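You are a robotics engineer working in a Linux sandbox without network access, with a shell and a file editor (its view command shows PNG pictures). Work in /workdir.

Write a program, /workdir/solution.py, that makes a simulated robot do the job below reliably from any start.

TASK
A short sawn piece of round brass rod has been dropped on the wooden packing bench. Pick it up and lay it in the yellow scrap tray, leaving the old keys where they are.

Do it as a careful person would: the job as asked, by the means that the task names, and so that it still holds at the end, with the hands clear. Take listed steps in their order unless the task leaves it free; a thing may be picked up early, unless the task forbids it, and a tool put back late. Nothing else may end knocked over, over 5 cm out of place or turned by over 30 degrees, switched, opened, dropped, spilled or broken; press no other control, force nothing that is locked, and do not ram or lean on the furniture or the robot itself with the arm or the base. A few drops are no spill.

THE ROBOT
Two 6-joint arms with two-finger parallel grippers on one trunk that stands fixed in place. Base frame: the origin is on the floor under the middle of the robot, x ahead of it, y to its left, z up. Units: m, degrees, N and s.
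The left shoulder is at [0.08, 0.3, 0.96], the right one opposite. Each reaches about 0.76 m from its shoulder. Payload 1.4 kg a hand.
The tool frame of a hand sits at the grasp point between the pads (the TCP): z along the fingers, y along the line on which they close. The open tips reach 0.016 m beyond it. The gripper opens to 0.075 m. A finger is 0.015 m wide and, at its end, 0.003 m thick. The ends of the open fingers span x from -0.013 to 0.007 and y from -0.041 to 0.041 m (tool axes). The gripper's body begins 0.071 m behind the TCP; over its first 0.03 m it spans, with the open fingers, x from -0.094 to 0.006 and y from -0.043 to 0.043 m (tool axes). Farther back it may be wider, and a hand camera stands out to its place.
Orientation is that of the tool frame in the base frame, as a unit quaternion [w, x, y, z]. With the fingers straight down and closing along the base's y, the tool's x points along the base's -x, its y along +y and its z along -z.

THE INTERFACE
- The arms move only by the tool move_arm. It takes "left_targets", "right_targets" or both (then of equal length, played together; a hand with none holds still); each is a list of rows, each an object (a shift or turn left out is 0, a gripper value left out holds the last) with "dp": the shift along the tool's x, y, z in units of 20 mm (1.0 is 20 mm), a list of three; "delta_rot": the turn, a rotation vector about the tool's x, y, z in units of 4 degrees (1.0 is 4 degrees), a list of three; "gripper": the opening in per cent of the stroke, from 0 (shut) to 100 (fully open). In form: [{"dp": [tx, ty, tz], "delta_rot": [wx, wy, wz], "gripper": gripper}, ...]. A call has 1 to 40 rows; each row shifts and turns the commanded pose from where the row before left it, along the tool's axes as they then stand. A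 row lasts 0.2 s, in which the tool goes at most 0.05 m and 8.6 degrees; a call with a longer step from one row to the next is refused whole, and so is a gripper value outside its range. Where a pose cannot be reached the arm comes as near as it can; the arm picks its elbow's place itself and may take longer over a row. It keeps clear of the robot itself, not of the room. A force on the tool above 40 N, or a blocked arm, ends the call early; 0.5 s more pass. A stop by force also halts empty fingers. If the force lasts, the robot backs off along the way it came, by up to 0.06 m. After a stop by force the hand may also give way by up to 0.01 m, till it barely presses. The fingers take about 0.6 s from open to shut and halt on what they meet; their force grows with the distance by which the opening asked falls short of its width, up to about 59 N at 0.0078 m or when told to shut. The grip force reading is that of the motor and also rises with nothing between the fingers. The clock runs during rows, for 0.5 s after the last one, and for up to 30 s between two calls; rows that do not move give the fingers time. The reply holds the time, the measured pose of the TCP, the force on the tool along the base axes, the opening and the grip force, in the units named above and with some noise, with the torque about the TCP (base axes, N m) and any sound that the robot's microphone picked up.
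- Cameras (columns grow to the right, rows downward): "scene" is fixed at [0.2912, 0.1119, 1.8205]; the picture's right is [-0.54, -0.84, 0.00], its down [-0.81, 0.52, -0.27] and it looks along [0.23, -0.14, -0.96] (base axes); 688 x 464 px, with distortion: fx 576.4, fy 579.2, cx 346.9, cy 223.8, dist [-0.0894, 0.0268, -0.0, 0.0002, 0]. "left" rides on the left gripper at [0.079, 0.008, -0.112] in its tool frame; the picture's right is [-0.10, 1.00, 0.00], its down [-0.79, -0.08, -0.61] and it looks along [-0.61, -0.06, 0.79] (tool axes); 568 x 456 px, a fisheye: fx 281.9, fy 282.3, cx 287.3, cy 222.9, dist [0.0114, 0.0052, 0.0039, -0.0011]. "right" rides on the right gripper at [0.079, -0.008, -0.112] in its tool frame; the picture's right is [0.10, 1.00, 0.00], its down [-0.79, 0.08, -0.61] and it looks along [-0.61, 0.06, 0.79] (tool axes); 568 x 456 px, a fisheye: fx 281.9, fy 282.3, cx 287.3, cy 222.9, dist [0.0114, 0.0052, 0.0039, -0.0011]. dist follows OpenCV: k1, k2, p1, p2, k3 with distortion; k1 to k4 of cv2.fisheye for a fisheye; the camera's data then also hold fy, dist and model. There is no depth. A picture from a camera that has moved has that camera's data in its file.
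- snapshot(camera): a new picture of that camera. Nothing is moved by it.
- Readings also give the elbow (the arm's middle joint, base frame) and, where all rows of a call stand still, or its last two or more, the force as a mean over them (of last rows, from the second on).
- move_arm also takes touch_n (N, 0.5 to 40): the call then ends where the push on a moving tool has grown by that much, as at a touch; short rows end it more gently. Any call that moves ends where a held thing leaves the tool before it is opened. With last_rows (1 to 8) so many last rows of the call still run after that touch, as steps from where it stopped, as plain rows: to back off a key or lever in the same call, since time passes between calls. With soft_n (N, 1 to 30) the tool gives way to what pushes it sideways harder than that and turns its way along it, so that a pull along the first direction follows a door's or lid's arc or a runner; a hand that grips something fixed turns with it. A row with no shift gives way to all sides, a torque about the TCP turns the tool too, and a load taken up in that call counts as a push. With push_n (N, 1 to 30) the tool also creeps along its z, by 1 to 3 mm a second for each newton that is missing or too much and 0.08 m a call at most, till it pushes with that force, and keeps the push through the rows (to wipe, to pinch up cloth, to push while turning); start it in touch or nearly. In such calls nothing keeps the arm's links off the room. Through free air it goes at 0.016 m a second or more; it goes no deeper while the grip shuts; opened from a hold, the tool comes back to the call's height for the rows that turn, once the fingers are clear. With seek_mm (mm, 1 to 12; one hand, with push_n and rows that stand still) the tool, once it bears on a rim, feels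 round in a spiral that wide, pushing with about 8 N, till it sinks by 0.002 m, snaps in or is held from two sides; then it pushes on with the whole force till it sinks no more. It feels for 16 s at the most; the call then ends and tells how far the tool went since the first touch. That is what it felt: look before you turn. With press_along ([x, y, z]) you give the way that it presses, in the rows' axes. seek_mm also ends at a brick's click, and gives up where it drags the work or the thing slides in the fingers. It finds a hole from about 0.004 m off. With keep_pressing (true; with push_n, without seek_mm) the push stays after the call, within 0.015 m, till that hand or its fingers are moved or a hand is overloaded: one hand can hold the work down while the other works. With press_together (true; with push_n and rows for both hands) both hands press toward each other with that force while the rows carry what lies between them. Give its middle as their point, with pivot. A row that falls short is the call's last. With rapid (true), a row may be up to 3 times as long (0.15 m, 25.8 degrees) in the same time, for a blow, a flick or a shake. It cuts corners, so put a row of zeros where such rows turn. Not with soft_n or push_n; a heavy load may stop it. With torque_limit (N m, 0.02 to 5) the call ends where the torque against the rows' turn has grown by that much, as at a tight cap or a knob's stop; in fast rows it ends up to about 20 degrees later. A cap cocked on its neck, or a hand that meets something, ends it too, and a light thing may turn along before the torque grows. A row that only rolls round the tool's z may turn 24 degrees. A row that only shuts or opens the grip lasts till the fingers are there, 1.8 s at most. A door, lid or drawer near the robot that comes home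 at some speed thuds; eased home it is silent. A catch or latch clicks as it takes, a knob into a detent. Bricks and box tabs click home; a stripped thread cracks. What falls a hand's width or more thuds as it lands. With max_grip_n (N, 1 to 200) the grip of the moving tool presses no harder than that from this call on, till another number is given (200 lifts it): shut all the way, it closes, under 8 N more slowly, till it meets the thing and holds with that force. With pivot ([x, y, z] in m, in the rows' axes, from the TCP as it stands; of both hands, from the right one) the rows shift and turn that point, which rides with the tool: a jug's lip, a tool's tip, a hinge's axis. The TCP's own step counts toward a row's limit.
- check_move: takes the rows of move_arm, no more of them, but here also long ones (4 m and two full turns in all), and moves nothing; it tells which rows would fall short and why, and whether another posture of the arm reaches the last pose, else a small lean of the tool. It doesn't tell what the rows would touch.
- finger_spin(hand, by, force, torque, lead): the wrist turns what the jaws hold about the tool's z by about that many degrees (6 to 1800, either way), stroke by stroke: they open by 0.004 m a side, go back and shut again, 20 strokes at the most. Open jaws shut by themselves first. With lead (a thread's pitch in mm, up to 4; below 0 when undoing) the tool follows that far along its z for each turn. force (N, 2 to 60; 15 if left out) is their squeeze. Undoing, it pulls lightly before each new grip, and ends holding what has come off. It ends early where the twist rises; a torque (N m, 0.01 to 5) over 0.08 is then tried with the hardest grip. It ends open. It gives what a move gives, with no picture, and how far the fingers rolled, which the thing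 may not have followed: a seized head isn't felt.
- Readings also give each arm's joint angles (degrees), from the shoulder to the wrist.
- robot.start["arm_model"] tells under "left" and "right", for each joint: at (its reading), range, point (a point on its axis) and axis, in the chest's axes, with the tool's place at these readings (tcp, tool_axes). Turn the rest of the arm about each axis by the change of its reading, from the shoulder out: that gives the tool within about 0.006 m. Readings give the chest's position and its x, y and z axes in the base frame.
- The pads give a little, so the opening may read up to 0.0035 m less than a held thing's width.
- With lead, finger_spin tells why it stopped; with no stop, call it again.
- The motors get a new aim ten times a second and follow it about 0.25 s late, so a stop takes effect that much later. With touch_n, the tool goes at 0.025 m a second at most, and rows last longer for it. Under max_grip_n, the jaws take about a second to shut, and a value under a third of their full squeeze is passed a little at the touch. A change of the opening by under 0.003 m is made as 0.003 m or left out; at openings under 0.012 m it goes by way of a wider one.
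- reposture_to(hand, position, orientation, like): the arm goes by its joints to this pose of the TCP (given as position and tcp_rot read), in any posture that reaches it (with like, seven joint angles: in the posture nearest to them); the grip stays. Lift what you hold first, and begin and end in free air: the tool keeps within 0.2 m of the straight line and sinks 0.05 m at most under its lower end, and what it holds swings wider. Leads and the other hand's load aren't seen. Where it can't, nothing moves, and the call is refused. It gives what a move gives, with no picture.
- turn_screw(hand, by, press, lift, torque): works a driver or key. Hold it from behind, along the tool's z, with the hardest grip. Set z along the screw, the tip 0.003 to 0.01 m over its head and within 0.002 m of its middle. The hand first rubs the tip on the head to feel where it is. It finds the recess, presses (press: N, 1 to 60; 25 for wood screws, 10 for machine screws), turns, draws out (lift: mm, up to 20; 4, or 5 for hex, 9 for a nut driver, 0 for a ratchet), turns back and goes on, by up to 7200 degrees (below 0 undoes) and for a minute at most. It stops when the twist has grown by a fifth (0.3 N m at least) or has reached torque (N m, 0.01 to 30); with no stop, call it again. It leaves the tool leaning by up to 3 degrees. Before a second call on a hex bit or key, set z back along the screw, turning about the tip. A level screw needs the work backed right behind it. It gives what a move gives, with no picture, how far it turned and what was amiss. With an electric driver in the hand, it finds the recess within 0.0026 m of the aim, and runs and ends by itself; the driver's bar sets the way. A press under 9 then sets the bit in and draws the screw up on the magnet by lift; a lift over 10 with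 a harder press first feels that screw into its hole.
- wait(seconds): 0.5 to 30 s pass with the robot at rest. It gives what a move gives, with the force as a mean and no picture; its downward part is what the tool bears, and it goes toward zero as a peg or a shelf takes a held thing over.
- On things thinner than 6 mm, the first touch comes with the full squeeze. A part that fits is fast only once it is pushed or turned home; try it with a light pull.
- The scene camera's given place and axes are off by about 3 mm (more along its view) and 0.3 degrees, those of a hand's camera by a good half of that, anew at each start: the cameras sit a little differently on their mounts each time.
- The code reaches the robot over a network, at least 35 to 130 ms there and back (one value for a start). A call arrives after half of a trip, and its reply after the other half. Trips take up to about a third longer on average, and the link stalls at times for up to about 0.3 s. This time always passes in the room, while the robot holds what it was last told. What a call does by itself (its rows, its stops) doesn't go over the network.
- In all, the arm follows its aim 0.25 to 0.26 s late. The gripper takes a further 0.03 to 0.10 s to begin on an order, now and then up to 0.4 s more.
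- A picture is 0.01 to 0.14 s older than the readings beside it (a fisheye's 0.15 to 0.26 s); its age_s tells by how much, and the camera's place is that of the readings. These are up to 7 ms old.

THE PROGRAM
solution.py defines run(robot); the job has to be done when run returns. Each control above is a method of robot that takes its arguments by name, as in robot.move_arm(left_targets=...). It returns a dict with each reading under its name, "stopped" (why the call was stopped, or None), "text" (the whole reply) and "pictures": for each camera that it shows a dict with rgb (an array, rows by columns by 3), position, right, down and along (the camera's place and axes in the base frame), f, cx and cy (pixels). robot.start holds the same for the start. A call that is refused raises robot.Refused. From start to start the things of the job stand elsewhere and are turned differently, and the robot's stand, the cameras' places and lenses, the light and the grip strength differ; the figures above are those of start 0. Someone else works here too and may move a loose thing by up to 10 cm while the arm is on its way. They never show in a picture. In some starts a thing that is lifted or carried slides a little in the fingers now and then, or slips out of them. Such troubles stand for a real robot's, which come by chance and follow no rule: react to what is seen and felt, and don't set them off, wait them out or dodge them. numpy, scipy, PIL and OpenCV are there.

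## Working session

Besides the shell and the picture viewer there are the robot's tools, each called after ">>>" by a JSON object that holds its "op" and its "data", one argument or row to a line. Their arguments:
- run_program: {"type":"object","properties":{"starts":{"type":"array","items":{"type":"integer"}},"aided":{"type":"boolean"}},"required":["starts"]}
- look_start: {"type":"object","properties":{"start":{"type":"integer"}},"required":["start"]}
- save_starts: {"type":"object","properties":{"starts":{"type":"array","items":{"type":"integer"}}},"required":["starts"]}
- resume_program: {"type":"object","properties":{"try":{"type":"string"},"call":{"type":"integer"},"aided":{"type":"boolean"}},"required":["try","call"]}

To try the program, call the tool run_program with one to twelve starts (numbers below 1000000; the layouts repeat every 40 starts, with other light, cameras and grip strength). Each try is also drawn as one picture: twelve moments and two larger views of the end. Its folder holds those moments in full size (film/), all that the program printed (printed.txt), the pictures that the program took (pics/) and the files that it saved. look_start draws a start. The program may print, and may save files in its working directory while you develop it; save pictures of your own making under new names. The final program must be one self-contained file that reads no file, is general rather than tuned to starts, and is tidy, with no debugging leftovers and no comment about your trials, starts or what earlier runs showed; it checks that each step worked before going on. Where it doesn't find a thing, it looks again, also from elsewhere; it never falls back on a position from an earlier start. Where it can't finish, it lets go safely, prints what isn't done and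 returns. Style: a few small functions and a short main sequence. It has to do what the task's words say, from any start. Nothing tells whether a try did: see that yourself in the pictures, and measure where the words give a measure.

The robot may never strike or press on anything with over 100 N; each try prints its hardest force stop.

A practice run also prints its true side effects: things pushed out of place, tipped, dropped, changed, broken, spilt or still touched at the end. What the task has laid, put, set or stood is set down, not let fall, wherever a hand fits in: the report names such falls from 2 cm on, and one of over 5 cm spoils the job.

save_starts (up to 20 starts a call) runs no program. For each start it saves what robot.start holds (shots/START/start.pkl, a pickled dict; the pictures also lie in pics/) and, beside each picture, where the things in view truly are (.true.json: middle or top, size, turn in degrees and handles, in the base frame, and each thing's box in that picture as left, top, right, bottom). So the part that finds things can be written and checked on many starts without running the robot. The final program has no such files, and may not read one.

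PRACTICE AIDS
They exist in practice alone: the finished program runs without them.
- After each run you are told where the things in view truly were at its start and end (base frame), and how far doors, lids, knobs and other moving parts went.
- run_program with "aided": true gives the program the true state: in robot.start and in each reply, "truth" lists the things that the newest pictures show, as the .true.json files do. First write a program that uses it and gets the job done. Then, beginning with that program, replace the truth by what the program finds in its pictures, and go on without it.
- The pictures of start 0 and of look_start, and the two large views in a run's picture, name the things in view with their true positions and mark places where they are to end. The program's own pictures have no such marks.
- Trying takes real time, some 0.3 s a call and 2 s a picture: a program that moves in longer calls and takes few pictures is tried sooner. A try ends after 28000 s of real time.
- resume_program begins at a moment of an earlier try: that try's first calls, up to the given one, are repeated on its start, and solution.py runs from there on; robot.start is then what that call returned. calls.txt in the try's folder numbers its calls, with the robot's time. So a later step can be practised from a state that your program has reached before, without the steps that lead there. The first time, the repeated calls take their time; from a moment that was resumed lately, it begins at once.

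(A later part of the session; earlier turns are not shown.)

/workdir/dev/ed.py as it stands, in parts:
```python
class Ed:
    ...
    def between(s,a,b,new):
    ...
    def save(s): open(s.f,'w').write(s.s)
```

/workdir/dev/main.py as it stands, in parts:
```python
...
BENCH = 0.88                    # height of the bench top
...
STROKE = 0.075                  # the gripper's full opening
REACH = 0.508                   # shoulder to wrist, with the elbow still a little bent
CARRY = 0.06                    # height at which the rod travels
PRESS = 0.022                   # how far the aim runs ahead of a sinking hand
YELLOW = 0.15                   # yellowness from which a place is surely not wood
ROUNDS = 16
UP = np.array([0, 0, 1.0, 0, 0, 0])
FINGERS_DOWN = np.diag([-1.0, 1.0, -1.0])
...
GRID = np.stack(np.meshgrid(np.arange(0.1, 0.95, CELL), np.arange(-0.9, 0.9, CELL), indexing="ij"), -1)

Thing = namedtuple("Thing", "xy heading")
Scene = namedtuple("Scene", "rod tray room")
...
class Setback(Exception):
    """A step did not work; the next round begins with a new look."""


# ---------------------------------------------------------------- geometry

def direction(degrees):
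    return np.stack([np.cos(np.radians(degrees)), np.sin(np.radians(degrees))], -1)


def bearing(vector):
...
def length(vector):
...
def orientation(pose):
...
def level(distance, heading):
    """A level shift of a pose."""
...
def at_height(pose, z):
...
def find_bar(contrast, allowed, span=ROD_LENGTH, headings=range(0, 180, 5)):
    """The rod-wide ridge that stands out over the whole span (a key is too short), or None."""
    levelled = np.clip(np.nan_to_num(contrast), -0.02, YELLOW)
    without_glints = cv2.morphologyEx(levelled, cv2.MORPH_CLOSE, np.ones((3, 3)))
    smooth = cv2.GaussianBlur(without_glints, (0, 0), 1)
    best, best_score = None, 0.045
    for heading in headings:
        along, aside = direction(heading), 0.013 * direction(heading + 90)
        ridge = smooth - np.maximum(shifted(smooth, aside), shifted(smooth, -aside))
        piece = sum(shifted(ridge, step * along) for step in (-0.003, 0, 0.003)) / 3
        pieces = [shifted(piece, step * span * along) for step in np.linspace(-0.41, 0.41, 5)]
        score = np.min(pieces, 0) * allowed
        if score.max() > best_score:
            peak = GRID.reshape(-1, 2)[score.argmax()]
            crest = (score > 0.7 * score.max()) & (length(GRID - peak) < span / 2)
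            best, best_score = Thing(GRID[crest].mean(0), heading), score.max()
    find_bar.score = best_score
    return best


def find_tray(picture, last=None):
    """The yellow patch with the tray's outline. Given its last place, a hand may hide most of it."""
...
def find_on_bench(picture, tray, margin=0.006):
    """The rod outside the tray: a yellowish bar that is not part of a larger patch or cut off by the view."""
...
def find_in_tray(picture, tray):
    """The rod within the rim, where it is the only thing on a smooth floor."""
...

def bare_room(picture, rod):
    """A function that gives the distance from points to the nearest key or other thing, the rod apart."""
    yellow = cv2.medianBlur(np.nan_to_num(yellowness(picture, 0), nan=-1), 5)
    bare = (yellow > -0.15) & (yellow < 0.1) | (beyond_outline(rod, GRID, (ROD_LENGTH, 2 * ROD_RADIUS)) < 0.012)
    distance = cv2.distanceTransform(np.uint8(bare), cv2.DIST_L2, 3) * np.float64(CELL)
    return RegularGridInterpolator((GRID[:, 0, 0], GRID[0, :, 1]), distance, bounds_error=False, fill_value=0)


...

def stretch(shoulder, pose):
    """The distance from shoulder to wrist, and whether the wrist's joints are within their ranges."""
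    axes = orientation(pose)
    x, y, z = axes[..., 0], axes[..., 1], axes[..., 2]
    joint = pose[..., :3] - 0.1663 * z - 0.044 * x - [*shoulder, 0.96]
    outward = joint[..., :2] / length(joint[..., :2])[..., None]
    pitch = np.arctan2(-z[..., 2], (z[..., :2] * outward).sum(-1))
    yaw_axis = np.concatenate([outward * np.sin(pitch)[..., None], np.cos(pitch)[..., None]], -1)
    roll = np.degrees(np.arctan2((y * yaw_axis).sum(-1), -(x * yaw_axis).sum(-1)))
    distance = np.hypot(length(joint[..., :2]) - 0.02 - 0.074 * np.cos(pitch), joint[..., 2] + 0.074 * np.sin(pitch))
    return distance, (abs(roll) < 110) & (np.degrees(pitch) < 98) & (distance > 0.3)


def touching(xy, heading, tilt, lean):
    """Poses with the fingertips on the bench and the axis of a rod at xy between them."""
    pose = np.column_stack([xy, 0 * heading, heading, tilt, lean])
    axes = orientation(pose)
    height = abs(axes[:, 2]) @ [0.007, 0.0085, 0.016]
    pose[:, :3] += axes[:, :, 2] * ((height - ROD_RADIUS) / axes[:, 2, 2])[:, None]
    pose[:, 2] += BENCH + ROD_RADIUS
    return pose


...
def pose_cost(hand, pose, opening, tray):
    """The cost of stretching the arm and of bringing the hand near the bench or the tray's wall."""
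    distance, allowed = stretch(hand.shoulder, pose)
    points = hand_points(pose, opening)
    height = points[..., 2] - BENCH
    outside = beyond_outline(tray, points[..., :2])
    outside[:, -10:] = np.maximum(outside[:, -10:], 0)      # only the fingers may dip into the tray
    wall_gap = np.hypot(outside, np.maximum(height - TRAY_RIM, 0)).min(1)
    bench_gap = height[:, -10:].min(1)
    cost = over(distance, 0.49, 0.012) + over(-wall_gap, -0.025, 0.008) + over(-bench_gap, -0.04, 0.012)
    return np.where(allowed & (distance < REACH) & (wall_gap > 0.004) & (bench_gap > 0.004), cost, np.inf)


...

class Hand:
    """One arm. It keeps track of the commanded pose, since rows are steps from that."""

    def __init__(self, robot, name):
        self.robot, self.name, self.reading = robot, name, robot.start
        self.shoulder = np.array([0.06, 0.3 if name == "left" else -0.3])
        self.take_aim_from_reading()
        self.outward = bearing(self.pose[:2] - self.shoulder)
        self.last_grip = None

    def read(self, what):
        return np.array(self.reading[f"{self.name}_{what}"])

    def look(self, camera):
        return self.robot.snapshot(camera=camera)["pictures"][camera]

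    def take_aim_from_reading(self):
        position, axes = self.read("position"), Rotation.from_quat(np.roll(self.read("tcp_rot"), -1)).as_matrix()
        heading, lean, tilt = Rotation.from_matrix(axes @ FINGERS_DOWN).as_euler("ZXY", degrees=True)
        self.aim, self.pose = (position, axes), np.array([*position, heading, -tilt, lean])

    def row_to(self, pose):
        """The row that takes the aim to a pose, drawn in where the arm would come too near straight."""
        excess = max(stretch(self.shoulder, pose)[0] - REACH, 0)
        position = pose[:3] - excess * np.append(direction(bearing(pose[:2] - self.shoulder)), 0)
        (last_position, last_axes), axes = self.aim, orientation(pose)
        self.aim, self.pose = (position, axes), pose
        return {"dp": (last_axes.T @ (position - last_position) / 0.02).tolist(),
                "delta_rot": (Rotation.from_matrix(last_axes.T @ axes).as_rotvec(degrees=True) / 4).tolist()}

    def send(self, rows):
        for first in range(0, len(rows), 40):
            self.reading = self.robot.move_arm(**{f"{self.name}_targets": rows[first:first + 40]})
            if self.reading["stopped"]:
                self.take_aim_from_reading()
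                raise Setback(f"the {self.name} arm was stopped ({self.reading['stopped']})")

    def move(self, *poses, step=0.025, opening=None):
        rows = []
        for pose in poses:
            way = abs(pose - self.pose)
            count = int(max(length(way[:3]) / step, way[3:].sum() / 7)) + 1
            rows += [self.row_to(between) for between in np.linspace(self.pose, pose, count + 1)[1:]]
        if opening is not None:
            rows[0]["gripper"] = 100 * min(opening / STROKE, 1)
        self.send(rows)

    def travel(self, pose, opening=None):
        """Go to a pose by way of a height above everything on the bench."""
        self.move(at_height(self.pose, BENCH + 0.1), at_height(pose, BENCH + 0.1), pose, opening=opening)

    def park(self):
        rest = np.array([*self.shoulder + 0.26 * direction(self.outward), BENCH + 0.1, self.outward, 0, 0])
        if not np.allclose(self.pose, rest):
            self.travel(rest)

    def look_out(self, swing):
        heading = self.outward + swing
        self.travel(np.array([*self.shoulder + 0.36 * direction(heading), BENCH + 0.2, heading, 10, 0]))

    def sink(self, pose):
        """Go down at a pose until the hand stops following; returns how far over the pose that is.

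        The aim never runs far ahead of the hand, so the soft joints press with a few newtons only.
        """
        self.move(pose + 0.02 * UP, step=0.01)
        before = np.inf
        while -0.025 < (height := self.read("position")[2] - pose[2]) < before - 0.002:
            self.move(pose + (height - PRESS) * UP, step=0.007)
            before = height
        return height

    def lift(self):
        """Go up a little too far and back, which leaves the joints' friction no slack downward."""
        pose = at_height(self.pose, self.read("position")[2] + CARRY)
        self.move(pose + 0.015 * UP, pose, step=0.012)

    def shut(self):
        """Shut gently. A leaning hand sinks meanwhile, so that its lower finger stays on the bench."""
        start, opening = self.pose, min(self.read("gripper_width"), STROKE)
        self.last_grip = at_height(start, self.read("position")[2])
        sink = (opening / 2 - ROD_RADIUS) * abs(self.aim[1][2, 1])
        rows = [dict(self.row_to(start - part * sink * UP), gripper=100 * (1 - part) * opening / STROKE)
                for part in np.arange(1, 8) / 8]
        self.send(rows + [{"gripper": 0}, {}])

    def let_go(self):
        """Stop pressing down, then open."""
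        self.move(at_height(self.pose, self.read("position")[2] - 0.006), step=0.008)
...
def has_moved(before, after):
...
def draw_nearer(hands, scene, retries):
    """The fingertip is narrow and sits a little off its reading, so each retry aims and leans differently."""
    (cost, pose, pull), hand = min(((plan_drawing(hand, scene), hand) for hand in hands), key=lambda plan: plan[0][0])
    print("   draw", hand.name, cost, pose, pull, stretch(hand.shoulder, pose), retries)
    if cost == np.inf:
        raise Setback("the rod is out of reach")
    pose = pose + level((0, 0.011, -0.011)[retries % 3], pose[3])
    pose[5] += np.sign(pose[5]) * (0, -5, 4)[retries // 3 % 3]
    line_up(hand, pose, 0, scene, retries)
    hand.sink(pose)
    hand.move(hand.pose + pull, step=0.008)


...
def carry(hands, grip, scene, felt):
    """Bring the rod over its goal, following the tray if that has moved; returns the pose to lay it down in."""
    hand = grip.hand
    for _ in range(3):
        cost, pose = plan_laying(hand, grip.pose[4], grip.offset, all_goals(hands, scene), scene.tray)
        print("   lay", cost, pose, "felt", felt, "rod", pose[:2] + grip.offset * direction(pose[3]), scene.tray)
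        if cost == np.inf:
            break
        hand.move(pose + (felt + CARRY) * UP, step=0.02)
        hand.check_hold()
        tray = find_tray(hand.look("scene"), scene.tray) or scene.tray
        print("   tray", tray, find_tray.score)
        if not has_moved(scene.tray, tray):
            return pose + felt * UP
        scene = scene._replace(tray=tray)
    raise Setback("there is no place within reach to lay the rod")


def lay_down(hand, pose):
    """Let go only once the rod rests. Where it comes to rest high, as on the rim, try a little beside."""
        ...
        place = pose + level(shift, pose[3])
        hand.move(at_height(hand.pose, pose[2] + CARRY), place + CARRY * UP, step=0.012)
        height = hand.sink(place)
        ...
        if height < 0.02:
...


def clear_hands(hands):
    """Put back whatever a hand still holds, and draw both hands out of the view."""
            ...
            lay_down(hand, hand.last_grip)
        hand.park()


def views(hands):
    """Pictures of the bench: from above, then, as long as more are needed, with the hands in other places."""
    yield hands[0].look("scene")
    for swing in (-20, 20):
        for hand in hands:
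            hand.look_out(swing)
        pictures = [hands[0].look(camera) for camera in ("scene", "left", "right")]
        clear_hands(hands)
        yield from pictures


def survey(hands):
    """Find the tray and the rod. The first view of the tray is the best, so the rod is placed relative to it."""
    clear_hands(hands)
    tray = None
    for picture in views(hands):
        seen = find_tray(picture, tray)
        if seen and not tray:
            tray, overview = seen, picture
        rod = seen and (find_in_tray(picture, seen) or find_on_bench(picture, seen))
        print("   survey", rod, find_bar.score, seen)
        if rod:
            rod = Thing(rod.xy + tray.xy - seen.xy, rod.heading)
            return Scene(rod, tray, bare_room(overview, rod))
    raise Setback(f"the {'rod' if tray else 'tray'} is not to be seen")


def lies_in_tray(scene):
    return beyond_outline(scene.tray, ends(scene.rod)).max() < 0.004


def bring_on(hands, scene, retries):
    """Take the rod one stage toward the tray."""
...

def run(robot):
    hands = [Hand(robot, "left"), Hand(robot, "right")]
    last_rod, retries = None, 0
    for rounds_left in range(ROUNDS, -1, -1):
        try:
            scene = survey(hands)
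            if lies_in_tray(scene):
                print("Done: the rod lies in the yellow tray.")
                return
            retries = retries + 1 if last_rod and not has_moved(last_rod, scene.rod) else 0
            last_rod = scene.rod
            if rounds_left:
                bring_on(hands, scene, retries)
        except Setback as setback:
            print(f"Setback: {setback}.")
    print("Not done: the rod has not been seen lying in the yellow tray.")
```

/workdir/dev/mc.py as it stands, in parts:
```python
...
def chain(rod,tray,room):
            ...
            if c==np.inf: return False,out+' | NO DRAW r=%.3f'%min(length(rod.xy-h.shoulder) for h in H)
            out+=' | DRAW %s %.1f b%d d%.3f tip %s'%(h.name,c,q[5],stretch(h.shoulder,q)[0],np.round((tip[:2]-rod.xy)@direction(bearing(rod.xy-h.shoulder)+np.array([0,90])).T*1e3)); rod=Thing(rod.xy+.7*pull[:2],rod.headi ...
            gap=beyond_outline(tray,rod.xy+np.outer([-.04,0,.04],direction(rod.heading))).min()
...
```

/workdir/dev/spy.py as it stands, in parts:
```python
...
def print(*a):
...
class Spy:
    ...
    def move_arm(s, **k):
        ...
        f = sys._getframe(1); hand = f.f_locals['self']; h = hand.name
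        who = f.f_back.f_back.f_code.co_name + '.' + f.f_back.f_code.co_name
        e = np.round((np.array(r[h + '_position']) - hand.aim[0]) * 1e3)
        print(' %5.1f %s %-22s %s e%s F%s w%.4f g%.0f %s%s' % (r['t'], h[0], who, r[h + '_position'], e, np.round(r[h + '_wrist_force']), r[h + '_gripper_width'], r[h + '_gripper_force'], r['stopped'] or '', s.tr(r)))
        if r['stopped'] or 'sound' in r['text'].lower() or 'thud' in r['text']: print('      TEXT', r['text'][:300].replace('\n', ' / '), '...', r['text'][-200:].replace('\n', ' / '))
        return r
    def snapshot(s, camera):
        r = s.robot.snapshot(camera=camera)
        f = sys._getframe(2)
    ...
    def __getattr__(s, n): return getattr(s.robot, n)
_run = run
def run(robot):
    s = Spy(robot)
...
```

```bash
cd /workdir && python3 - <<'E'
import sys; sys.path.insert(0,'dev'); from ed import Ed; e=Ed()
e.rep('''Thing = namedtuple("Thing", "xy heading")''','''Thing = namedtuple("Thing", "xy heading score", defaults=[0])''')
e.rep('''    """A step did not work; the next round begins with a new look."""
''','''    """A step did not work; the next round begins with a new look."""


class Impasse(Exception):
    """Further rounds would not help."""
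''')
e.rep('''CARRY = 0.06                    # height at which the rod travels
''','''CARRY, TRAVEL = 0.06, 0.1       # heights at which the rod and an empty hand cross the bench
''')
e.rep('''    best, best_score = None, 0.045
''','''    best, best_score = None, 0.045
''')
e.rep('''            best, best_score = Thing(GRID[crest].mean(0), heading), score.max()
    find_bar.score = best_score
''','''            best_score = score.max()
            best = Thing(GRID[crest].mean(0), heading, best_score)
    find_bar.score = best_score
''')
e.rep('''def bare_room(''','''def find_rod(picture, tray):
    """The clearest sight of the rod. A hand's camera, whose tilt is uncertain, is trusted close by only."""
    if picture["model"] == "fisheye":
        rod = find_on_bench(picture, tray, margin=0.05)
        return rod if rod and length(rod.xy - picture["position"][:2]) < 0.33 else None
    sights = find_on_bench(picture, tray), find_in_tray(picture, tray)
    return max(filter(None, sights), key=lambda rod: rod.score, default=None)


def bare_room(''')
e.between('def stretch','def touching','''def wrist_place(shoulder, pose):
    """How far out from and above the shoulder the wrist is, and whether its joints are within their ranges."""
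    axes = orientation(pose)
    x, y, z = axes[..., 0], axes[..., 1], axes[..., 2]
    joint = pose[..., :3] - 0.1663 * z - 0.044 * x - [*shoulder, 0.96]
    outward = joint[..., :2] / length(joint[..., :2])[..., None]
    pitch = np.arctan2(-z[..., 2], (z[..., :2] * outward).sum(-1))
    yaw_axis = np.concatenate([outward * np.sin(pitch)[..., None], np.cos(pitch)[..., None]], -1)
    roll = np.degrees(np.arctan2((y * yaw_axis).sum(-1), -(x * yaw_axis).sum(-1)))
    out, up = length(joint[..., :2]) - 0.02 - 0.074 * np.cos(pitch), joint[..., 2] + 0.074 * np.sin(pitch)
    distance = np.minimum(np.hypot(out, up), REACH)
    forearm_rise = np.arcsin(up / distance) - np.arccos(distance / 0.516)
    return out, up, (abs(roll) < 110) & (np.degrees(pitch + forearm_rise) < 100) & (distance > 0.3)


''')
e.rep('''    distance, allowed = stretch(hand.shoulder, pose)
''','''    out, up, allowed = wrist_place(hand.shoulder, pose)
    allowed &= wrist_place(hand.shoulder, pose + (TRAVEL - 0.015) * UP)[2]
    distance = np.hypot(out, up)
''')
e.between('class Hand:','    def sink','''class Hand:
    """One arm. It keeps track of its aim, the commanded pose, since rows are steps from that."""

    def __init__(self, robot, name):
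        self.robot, self.name, self.reading = robot, name, robot.start
        self.shoulder = np.array([0.06, 0.3 if name == "left" else -0.3])
        self.take_aim_from_reading()
        self.outward = bearing(self.pose[:2] - self.shoulder)
        self.last_grip = self.pose

    def read(self, what):
        return np.array(self.reading[f"{self.name}_{what}"])

    def look(self, camera):
        return self.robot.snapshot(camera=camera)["pictures"][camera]

    def measured(self):
        return self.read("position"), Rotation.from_quat(np.roll(self.read("tcp_rot"), -1)).as_matrix()

    def take_aim_from_reading(self):
        position, axes = self.aim = self.measured()
        heading, lean, tilt = Rotation.from_matrix(axes @ FINGERS_DOWN).as_euler("ZXY", degrees=True)
        self.pose = np.array([*position, heading, -tilt, lean])

    def is_off_aim(self):
        position, axes = self.measured()
        turn = Rotation.from_matrix(self.aim[1].T @ axes).as_rotvec(degrees=True)
        return length(position - self.aim[0]) > 0.016 or length(turn) > 2.5

    def row_to(self, pose):
        """The row that takes the aim to a pose, drawn in where the arm would come too near straight."""
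        out, up, _ = wrist_place(self.shoulder, pose)
        excess = max(out - np.sqrt(REACH ** 2 - up ** 2), 0)
        position = (pose - level(excess, bearing(pose[:2] - self.shoulder)))[:3]
        (last_position, last_axes), axes = self.aim, orientation(pose)
        self.aim, self.pose = (position, axes), pose
        return {"dp": (last_axes.T @ (position - last_position) / 0.02).tolist(),
                "delta_rot": (Rotation.from_matrix(last_axes.T @ axes).as_rotvec(degrees=True) / 4).tolist()}

    def send(self, rows):
        for first in range(0, len(rows), 40):
            try:
                self.reading = self.robot.move_arm(**{f"{self.name}_targets": rows[first:first + 40]})
                trouble = self.reading["stopped"]
            except self.robot.Refused as refusal:
                trouble = f"refused: {refusal}"
            if trouble:
                self.take_aim_from_reading()
                raise Setback(f"a move of the {self.name} arm ended early ({trouble})")

    def move(self, *poses, step=0.025, opening=None):
        rows = []
        for pose in poses:
            way = abs(pose - self.pose)
            count = int(max(length(way[:3]) / step, way[3:].sum() / 7)) + 1
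            rows += [self.row_to(between) for between in np.linspace(self.pose, pose, count + 1)[1:]]
        if opening is not None:
            rows[0]["gripper"] = 100 * min(opening / STROKE, 1)
        self.send(rows)

    def fly(self, *poses, **manner):
        """Move through free air and make sure of arriving: the robot resets an aim that it cannot follow."""
        self.move(*poses, **manner)
        if self.is_off_aim():
            self.take_aim_from_reading()
            self.move(poses[-1], step=0.012)
        if self.is_off_aim():
            raise Setback(f"the {self.name} hand does not get to its place")

    def travel(self, pose, opening=None):
        """Go to a pose by way of a height above everything on the bench."""
        self.fly(at_height(self.pose, BENCH + TRAVEL))
        self.fly(at_height(pose, BENCH + TRAVEL), pose, opening=opening)

    def stand_out(self, distance, height, swing=0, tilt=0):
        heading = self.outward + swing
        pose = np.array([*self.shoulder + distance * direction(heading), BENCH + height, heading, tilt, 0])
        if not np.allclose(self.pose, pose):
            self.travel(pose)

''')
e.rep('''        self.move(pose + 0.015 * UP, pose, step=0.012)''','''        self.fly(pose + 0.015 * UP, pose, step=0.012)''')
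e.rep("cost, pose, pull, stretch(hand.shoulder, pose), retries)","cost, pose, pull, retries)")
e.rep('''raise Setback("the rod is out of reach")''','''raise Impasse("the rod is out of reach")''')
e.rep("    for _ in range(3):\n        cost, pose = plan_laying","    for _ in range(2):\n        cost, pose = plan_laying")
e.rep("hand.move(pose + (felt + CARRY) * UP, step=0.02)","hand.fly(pose + (felt + CARRY) * UP, step=0.02)")
e.rep("hand.move(at_height(hand.pose, pose[2] + CARRY), place + CARRY * UP, step=0.012)","hand.fly(at_height(hand.pose, pose[2] + CARRY), place + CARRY * UP, step=0.012)")
e.rep("        hand.park()\n","        hand.stand_out(0.26, TRAVEL)\n")
e.between('def views','def lies_in_tray','''def views(hands):
    """Pictures of the bench: from above, then, as long as more are needed, with each hand out over it."""
    yield hands[0].look("scene")
    for hand in hands:
        for swing in (-35, 0, 35):
            hand.stand_out(0.42, 0.15, swing, tilt=20)
            yield hand.look("scene")
            yield hand.look(hand.name)
        clear_hands(hands)


def survey(hands, last):
    """Find the tray and the rod. The last round's scene helps where the tray is now partly hidden."""
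    clear_hands(hands)
    tray = None
    for picture in views(hands):
        tray = tray or find_tray(picture) or last and find_tray(picture, last.tray)
        rod = tray and find_rod(picture, tray)
        print("   survey", rod, tray)
        if rod:
            clear_hands(hands)
            return Scene(rod, tray, bare_room(picture, rod))
    raise Impasse(f"the {'rod' if tray else 'tray'} is nowhere to be seen")


''')
e.between('def run(robot)',None,'''def run(robot):
    hands = [Hand(robot, "left"), Hand(robot, "right")]
    scene, retries = None, 0
    for rounds_left in range(ROUNDS, -1, -1):
        try:
            last, scene = scene, survey(hands, scene)
            if lies_in_tray(scene):
                print("Done: the rod lies in the yellow tray.")
                return
            retries = retries + 1 if last and not has_moved(last.rod, scene.rod) else 0
            if rounds_left:
                bring_on(hands, scene, retries)
        except Setback as setback:
            print(f"Setback: {setback}.")
        except Impasse as impasse:
            print(f"Giving up: {impasse}.")
            break
    print("Not done: the rod has not been seen lying in the yellow tray.")
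''')
e.save()
e=Ed('dev/mc.py'); e.rep("stretch(h.shoulder,q)[0]","np.hypot(*wrist_place(h.shoulder,q)[:2])"); e.save()
e=Ed('dev/spy.py')
e.rep("""        who = f.f_back.f_back.f_code.co_name + '.' + f.f_back.f_code.co_name
""","""        g = f.f_back
        while g.f_code.co_name in ('move', 'fly'): g = g.f_back
        who = g.f_code.co_name + '.%.1f' % length(Rotation.from_matrix(hand.aim[1].T @ Rotation.from_quat(np.roll(r[h + '_tcp_rot'], -1)).as_matrix()).as_rotvec(degrees=True))
        for key in r:
            if 'out of reach' in key: print('SHORT', who, r[key])
""")
e.rep("%-22s","%-16s")
e.rep("""        if r['stopped'] or 'sound' in r['text'].lower() or 'thud' in r['text']: print('      TEXT', r['text'][:300].replace('\\n', ' / '), '...', r['text'][-200:].replace('\\n', ' / '))
""","")
e.rep("_run = run\n","""_resync = Hand.take_aim_from_reading
def _logged(self):
    if sys._getframe(1).f_code.co_name == 'fly': print('RESYNC', self.name, self.reading['t'])
    _resync(self)
Hand.take_aim_from_reading = _logged
_run = run
""")
e.save()
E
cp dev/main.py /tmp/new.py; cp dev/main_v11.py dev/main.py; sed 's/np.hypot(\*wrist_place(h.shoulder,q)\[:2\])/stretch(h.shoulder,q)[0]/' dev/mc.py > dev/mc_old.py; OMP_NUM_THREADS=1 python3 dev/mc_old.py 0 > /tmp/old.txt; cp /tmp/new.py dev/main.py; OMP_NUM_THREADS=1 python3 dev/mc.py 0 > /tmp/new.txt; diff /tmp/old.txt /tmp/new.txt | cut -c1-200; tail -1 /tmp/new.txt
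```

```text
1,41d0
< 0 gap-1000 [0.73  0.084] 135  | DRAW L 1.0 b56 d0.505 tip [30. -3.] | L 0.7 a40 b0 g7 s10 w70 > T 1.9 b15
< 1 gap-1000 [0.517 0.154] 30  | R 2.3 a40 b8 g0 s10 w70 > T 4.7 b-15
< 2 gap-1000 [0.592 0.301] 35  | L 0.6 a20 b-8 g0 s0 w70 > T 1.6 b30
< 3 gap-1000 [0.598 0.003] 125  | R 6.6 a40 b8 g44 s0 w70 > T 1.4 b15
< 4 gap-1000 [0.516 0.226] 125  | L 0.0 a30 b0 g0 s0 w70 > T 0.0 b0
< 5 gap-1000 [0.807 0.092] 155  | DRAW L 10.1 b68 d0.506 tip [-10.   3.] | L 9.7 a45 b20 g-4 s20 w70 > [ 0.56 -0.08] 15.4 b0 | R 0.0 a35 b0 g0 s0 w70 > T 6.9 b-30
< 6 gap-1000 [0.534 0.036] 135  | R 2.1 a40 b4 g30 s0 w70 > T 0.1 b0
< 7 gap-1000 [0.696 0.158] 155  | L 3.4 a45 b0 g2 s20 w70 > T 5.0 b0
< 8 gap-1000 [0.626 0.108] 10  | L 3.3 a35 b0 g-38 s0 w70 > T 2.4 b30
< 9 gap-1000 [0.674 0.088] 70  | DRAW L 0.1 b-47 d0.491 tip [30. -3.] | L 4.9 a35 b-16 g-23 s0 w70 > T 2.4 b-30
< 10 gap-1000 [0.594 0.174] 10  | L 0.0 a30 b0 g1 s0 w70 > [0.52 0.02] 6.3 b-15 | R 0.0 a30 b0 g0 s0 w70 > T 0.0 b0
< 11 gap-1000 [0.527 0.109] 145  | L 0.0 a20 b0 g-2 s0 w70 > [0.5  0.02] 5.4 b-15 | R 0.0 a30 b0 g0 s0 w70 > T 0.0 b0
< 12 gap-1000 [0.64  0.183] 160  | L 0.0 a35 b0 g-1 s0 w70 > T 0.2 b15
< 13 gap-1000 [0.745 0.159] 10  | DRAW L 0.9 b56 d0.500 tip [30. -3.] | L 0.2 a40 b0 g-5 s0 w70 > [0.54 0.04] 10.3 b0 | R 0.1 a40 b0 g0 s0 w70 > T 0.8 b15
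< 14 gap-1000 [0.614 0.212] 25  | L 0.0 a35 b0 g1 s0 w70 > T 8.6 b45
< 15 gap-1000 [0.647 0.22 ] 120  | L 1.4 a35 b8 g7 s10 w70 > T 9.0 b45
< 16 gap-1000 [0.492 0.072] 170  | R 0.2 a35 b4 g5 s0 w70 > T 0.2 b15
< 17 gap-1000 [0.693 0.185] 100  | L 6.6 a45 b4 g44 s0 w70 > T 1.7 b0
< 18 gap-1000 [0.656 0.113] 20  | L 2.8 a35 b-16 g-2 s10 w70 > T 9.4 b45
< 19 gap-1000 [0.522 0.084] 90  | R 0.9 a40 b-4 g-10 s10 w70 > T 2.7 b-15
< 20 gap-1000 [0.487 0.157] 55  | L 0.3 a20 b0 g11 s0 w70 > T 0.3 b15
< 21 gap-1000 [0.466 0.6  ] 85  | L 0.0 a20 b0 g1 s0 w70 > T 0.0 b0
< 22 gap-1000 [0.498 0.077] 110  | R 2.0 a35 b-8 g-19 s10 w70 > T 0.1 b0
< 23 gap-1000 [0.641 0.294] 100  | L 2.8 a35 b12 g19 s0 w70 > T 2.5 b30
< 24 gap-1000 [0.579 0.244] 120  | L 0.0 a35 b0 g-1 s0 w70 > T 8.0 b-30
< 25 gap-1000 [0.636 0.133] 160  | L 0.4 a35 b0 g-1 s10 w70 > T 7.0 b30
< 26 gap-1000 [0.518 0.264] 25  | L 0.0 a10 b0 g0 s0 w70 > [0.51 0.02] 6.8 b-15 | R 0.0 a35 b0 g0 s0 w70 > T 0.1 b0
< 27 gap-1000 [ 0.67  -0.012] 45  | DRAW L 0.4 b-53 d0.500 tip [30.  0.] | R 2.4 a40 b0 g-18 s0 w70 > T 0.2 b0
< 28 gap-1000 [0.674 0.22 ] 145  | L 0.6 a40 b0 g7 s10 w70 > T 1.1 b15
< 29 gap-1000 [0.697 0.047] 35  | DRAW L 0.4 b-53 d0.500 tip [30.  0.] | R 5.0 a45 b0 g0 s20 w70 > T 3.2 b0
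< 30 gap-1000 [0.694 0.133] 20  | L 4.6 a40 b-20 g0 s10 w70 > T 5.2 b-30
< 31 gap-1000 [0.647 0.078] 75  | L 7.3 a45 b4 g44 s0 w70 > [ 0.56 -0.  ] 9.6 b0 | R 0.0 a35 b0 g0 s0 w70 > T 0.3 b-15
< 32 gap-1000 [0.51 0.18] 130  | L 0.0 a35 b0 g0 s0 w70 > T 0.3 b-15
< 33 gap-1000 [0.682 0.19 ] 5  | L 0.8 a40 b-4 g-5 s10 w70 > T 5.2 b-30
< 34 gap-1000 [0.572 0.273] 125  | L 0.0 a35 b0 g2 s0 w70 > T 0.0 b0
< 35 gap-1000 [0.546 0.112] 165  | R 4.5 a40 b12 g20 s10 w70 > T 2.6 b15
< 36 gap-1000 [0.602 0.135] 50  | L 1.4 a30 b-12 g-6 s0 w70 > T 8.9 b45
< 37 gap-1000 [0.631 0.107] 55  | L 2.9 a40 b-8 g-28 s0 w70 > [ 0.52 -0.  ] 15.3 b0 | R 1.8 a35 b0 g0 s20 w70 > T 7.6 b30
< 38 gap-1000 [0.636 0.034] 35  | R 3.8 a45 b0 g-4 s10 w70 > T 1.8 b0
< 39 gap-1000 [0.661 0.055] 50  | L 8.4 a45 b-8 g-42 s0 w70 > [0.5  0.03] 7.7 b0 | R 0.0 a30 b0 g0 s0 w70 > T 0.0 b0
< 40 40 draws 6multiprocessing.pool.RemoteTraceback: 
"""
Traceback (most recent call last):
  File "/workdir/dev/mc.py", line 26, in job
    tray=find_tray(p); rod=find_on_bench(p,tray); room=bare_room(p,rod); rng=np.random.default_rng(i); res=[]
                                                       ~~~~~~~~~^^^^^^^
  File "/workdir/dev/main.py", line 205, in bare_room
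    yellow = cv2.medianBlur(np.nan_to_num(yellowness(picture, 0), nan=-1), 5)
cv2.error: OpenCV(4.12.0) /io/opencv/modules/imgproc/src/median_blur.simd.hpp:887: error: (-210:Unsupported format or combination of formats)  in function 'medianBlur'

"""

The above exception was the direct cause of the following exception:

Traceback (most recent call last):
  File "/workdir/dev/mc.py", line 34, in <module>
    R=sum(Pool().map(job,range(40)),[])
          ~~~~~~~~~~^^^^^^^^^^^^^^^
cv2.error: OpenCV(4.12.0) /io/opencv/modules/imgproc/src/median_blur.simd.hpp:887: error: (-210:Unsupported format or combination of formats)  in function 'medianBlur'
```

```bash
cd /workdir && python3 - <<'E'
import sys; sys.path.insert(0,'dev'); from ed import Ed; e=Ed()
e.rep("steps = np.percentile(sample, np.arange(45, 101))","steps = np.float32(np.percentile(sample, np.arange(45, 101)))")
e.save()
E
OMP_NUM_THREADS=1 python3 dev/mc.py 0 > /tmp/new.txt; diff /tmp/old.txt /tmp/new.txt | grep '^[<>]' | cut -c1-200; tail -1 /tmp/new.txt
```

```text
< 0 gap-1000 [0.73  0.084] 135  | DRAW L 1.0 b56 d0.505 tip [30. -3.] | L 0.7 a40 b0 g7 s10 w70 > T 1.9 b15
> 0 gap-1000 [0.73  0.084] 135  | DRAW L 1.0 b56 d0.505 tip [30. -3.] | L 0.7 a40 b0 g7 s10 w70 > T 2.0 b15
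< 5 gap-1000 [0.807 0.092] 155  | DRAW L 10.1 b68 d0.506 tip [-10.   3.] | L 9.7 a45 b20 g-4 s20 w70 > [ 0.56 -0.08] 15.4 b0 | R 0.0 a35 b0 g0 s0 w70 > T 6.9 b-30
< 6 gap-1000 [0.534 0.036] 135  | R 2.1 a40 b4 g30 s0 w70 > T 0.1 b0
< 7 gap-1000 [0.696 0.158] 155  | L 3.4 a45 b0 g2 s20 w70 > T 5.0 b0
> 5 gap-1000 [0.806 0.092] 155  | DRAW L 10.0 b68 d0.506 tip [-10.   3.] | L 9.7 a45 b20 g-4 s20 w70 > [ 0.55 -0.02] 15.4 b0 | R 0.0 a35 b0 g0 s0 w70 > T 6.9 b-30
> 6 gap-1000 [0.534 0.036] 135  | R 2.1 a40 b4 g30 s0 w70 > T 0.2 b0
> 7 gap-1000 [0.696 0.158] 155  | L 3.4 a45 b0 g2 s20 w70 > T 5.4 b0
< 9 gap-1000 [0.674 0.088] 70  | DRAW L 0.1 b-47 d0.491 tip [30. -3.] | L 4.9 a35 b-16 g-23 s0 w70 > T 2.4 b-30
< 10 gap-1000 [0.594 0.174] 10  | L 0.0 a30 b0 g1 s0 w70 > [0.52 0.02] 6.3 b-15 | R 0.0 a30 b0 g0 s0 w70 > T 0.0 b0
< 11 gap-1000 [0.527 0.109] 145  | L 0.0 a20 b0 g-2 s0 w70 > [0.5  0.02] 5.4 b-15 | R 0.0 a30 b0 g0 s0 w70 > T 0.0 b0
> 9 gap-1000 [0.674 0.088] 70  | DRAW L 0.1 b-47 d0.491 tip [30. -3.] | L 3.7 a40 b-4 g-43 s0 w70 > T 3.6 b-15
> 10 gap-1000 [0.594 0.174] 10  | L 0.0 a30 b0 g1 s0 w70 > [0.51 0.02] 6.2 b-15 | R 0.0 a30 b0 g0 s0 w70 > T 0.0 b0
> 11 gap-1000 [0.527 0.109] 145  | L 0.0 a20 b0 g-2 s0 w70 > [0.49 0.  ] 5.3 b-15 | R 0.0 a30 b0 g0 s0 w70 > T 0.0 b0
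< 13 gap-1000 [0.745 0.159] 10  | DRAW L 0.9 b56 d0.500 tip [30. -3.] | L 0.2 a40 b0 g-5 s0 w70 > [0.54 0.04] 10.3 b0 | R 0.1 a40 b0 g0 s0 w70 > T 0.8 b15
> 13 gap-1000 [0.745 0.159] 10  | DRAW L 0.9 b56 d0.500 tip [30. -3.] | L 0.2 a40 b0 g-5 s0 w70 > [ 0.53 -0.  ] 9.7 b0 | R 0.1 a40 b0 g0 s0 w70 > T 0.8 b15
< 15 gap-1000 [0.647 0.22 ] 120  | L 1.4 a35 b8 g7 s10 w70 > T 9.0 b45
> 15 gap-1000 [0.647 0.22 ] 120  | L 1.2 a35 b8 g12 s0 w70 > T 9.2 b45
< 20 gap-1000 [0.487 0.157] 55  | L 0.3 a20 b0 g11 s0 w70 > T 0.3 b15
> 20 gap-1000 [0.487 0.157] 55  | L 0.2 a10 b-4 g6 s0 w70 > T 0.8 b15
< 22 gap-1000 [0.498 0.077] 110  | R 2.0 a35 b-8 g-19 s10 w70 > T 0.1 b0
> 22 gap-1000 [0.498 0.076] 110  | R 2.0 a35 b-8 g-14 s10 w70 > T 0.1 b0
< 24 gap-1000 [0.579 0.244] 120  | L 0.0 a35 b0 g-1 s0 w70 > T 8.0 b-30
> 24 gap-1000 [0.579 0.244] 120  | L 0.0 a35 b0 g-1 s0 w70 > T 7.9 b-30
< 26 gap-1000 [0.518 0.264] 25  | L 0.0 a10 b0 g0 s0 w70 > [0.51 0.02] 6.8 b-15 | R 0.0 a35 b0 g0 s0 w70 > T 0.1 b0
> 26 gap-1000 [0.518 0.264] 25  | L 0.0 a20 b0 g0 s0 w70 > [0.49 0.  ] 6.9 b-15 | R 0.1 a40 b0 g0 s0 w70 > T 0.1 b0
< 29 gap-1000 [0.697 0.047] 35  | DRAW L 0.4 b-53 d0.500 tip [30.  0.] | R 5.0 a45 b0 g0 s20 w70 > T 3.2 b0
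> 29 gap-1000 [0.697 0.047] 35  | DRAW L 0.4 b53 d0.500 tip [30.  0.] | R 5.0 a45 b0 g0 s20 w70 > T 3.2 b0
< 31 gap-1000 [0.647 0.078] 75  | L 7.3 a45 b4 g44 s0 w70 > [ 0.56 -0.  ] 9.6 b0 | R 0.0 a35 b0 g0 s0 w70 > T 0.3 b-15
> 31 gap-1000 [0.647 0.078] 75  | L 7.3 a45 b4 g44 s0 w70 > [ 0.55 -0.  ] 9.8 b0 | R 0.0 a35 b0 g0 s0 w70 > T 0.3 b-15
< 33 gap-1000 [0.682 0.19 ] 5  | L 0.8 a40 b-4 g-5 s10 w70 > T 5.2 b-30
> 33 gap-1000 [0.682 0.19 ] 5  | L 0.8 a40 b-4 g-5 s10 w70 > T 5.3 b-30
< 35 gap-1000 [0.546 0.112] 165  | R 4.5 a40 b12 g20 s10 w70 > T 2.6 b15
< 36 gap-1000 [0.602 0.135] 50  | L 1.4 a30 b-12 g-6 s0 w70 > T 8.9 b45
< 37 gap-1000 [0.631 0.107] 55  | L 2.9 a40 b-8 g-28 s0 w70 > [ 0.52 -0.  ] 15.3 b0 | R 1.8 a35 b0 g0 s20 w70 > T 7.6 b30
> 35 gap-1000 [0.546 0.112] 165  | R 4.4 a40 b12 g20 s10 w70 > T 2.6 b15
> 36 gap-1000 [0.602 0.135] 50  | L 1.4 a30 b-12 g-6 s0 w70 > T 9.1 b45
> 37 gap-1000 [0.631 0.107] 55  | L 2.9 a40 b-8 g-28 s0 w70 > [ 0.53 -0.04] 15.4 b-15 | R 1.8 a35 b0 g0 s20 w70 > T 7.6 b30
< 39 gap-1000 [0.661 0.055] 50  | L 8.4 a45 b-8 g-42 s0 w70 > [0.5  0.03] 7.7 b0 | R 0.0 a30 b0 g0 s0 w70 > T 0.0 b0
> 39 gap-1000 [0.661 0.056] 50  | L 8.4 a45 b-8 g-42 s0 w70 > [0.51 0.03] 8.0 b0 | R 0.0 a30 b0 g0 s0 w70 > T 0.0 b0
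40 40 draws 6
```

```bash
cd /workdir && cat dev/main.py dev/spy.py > solution.py && python3 -c "import ast;ast.parse(open('solution.py').read())"
```

```text
(no output)
```

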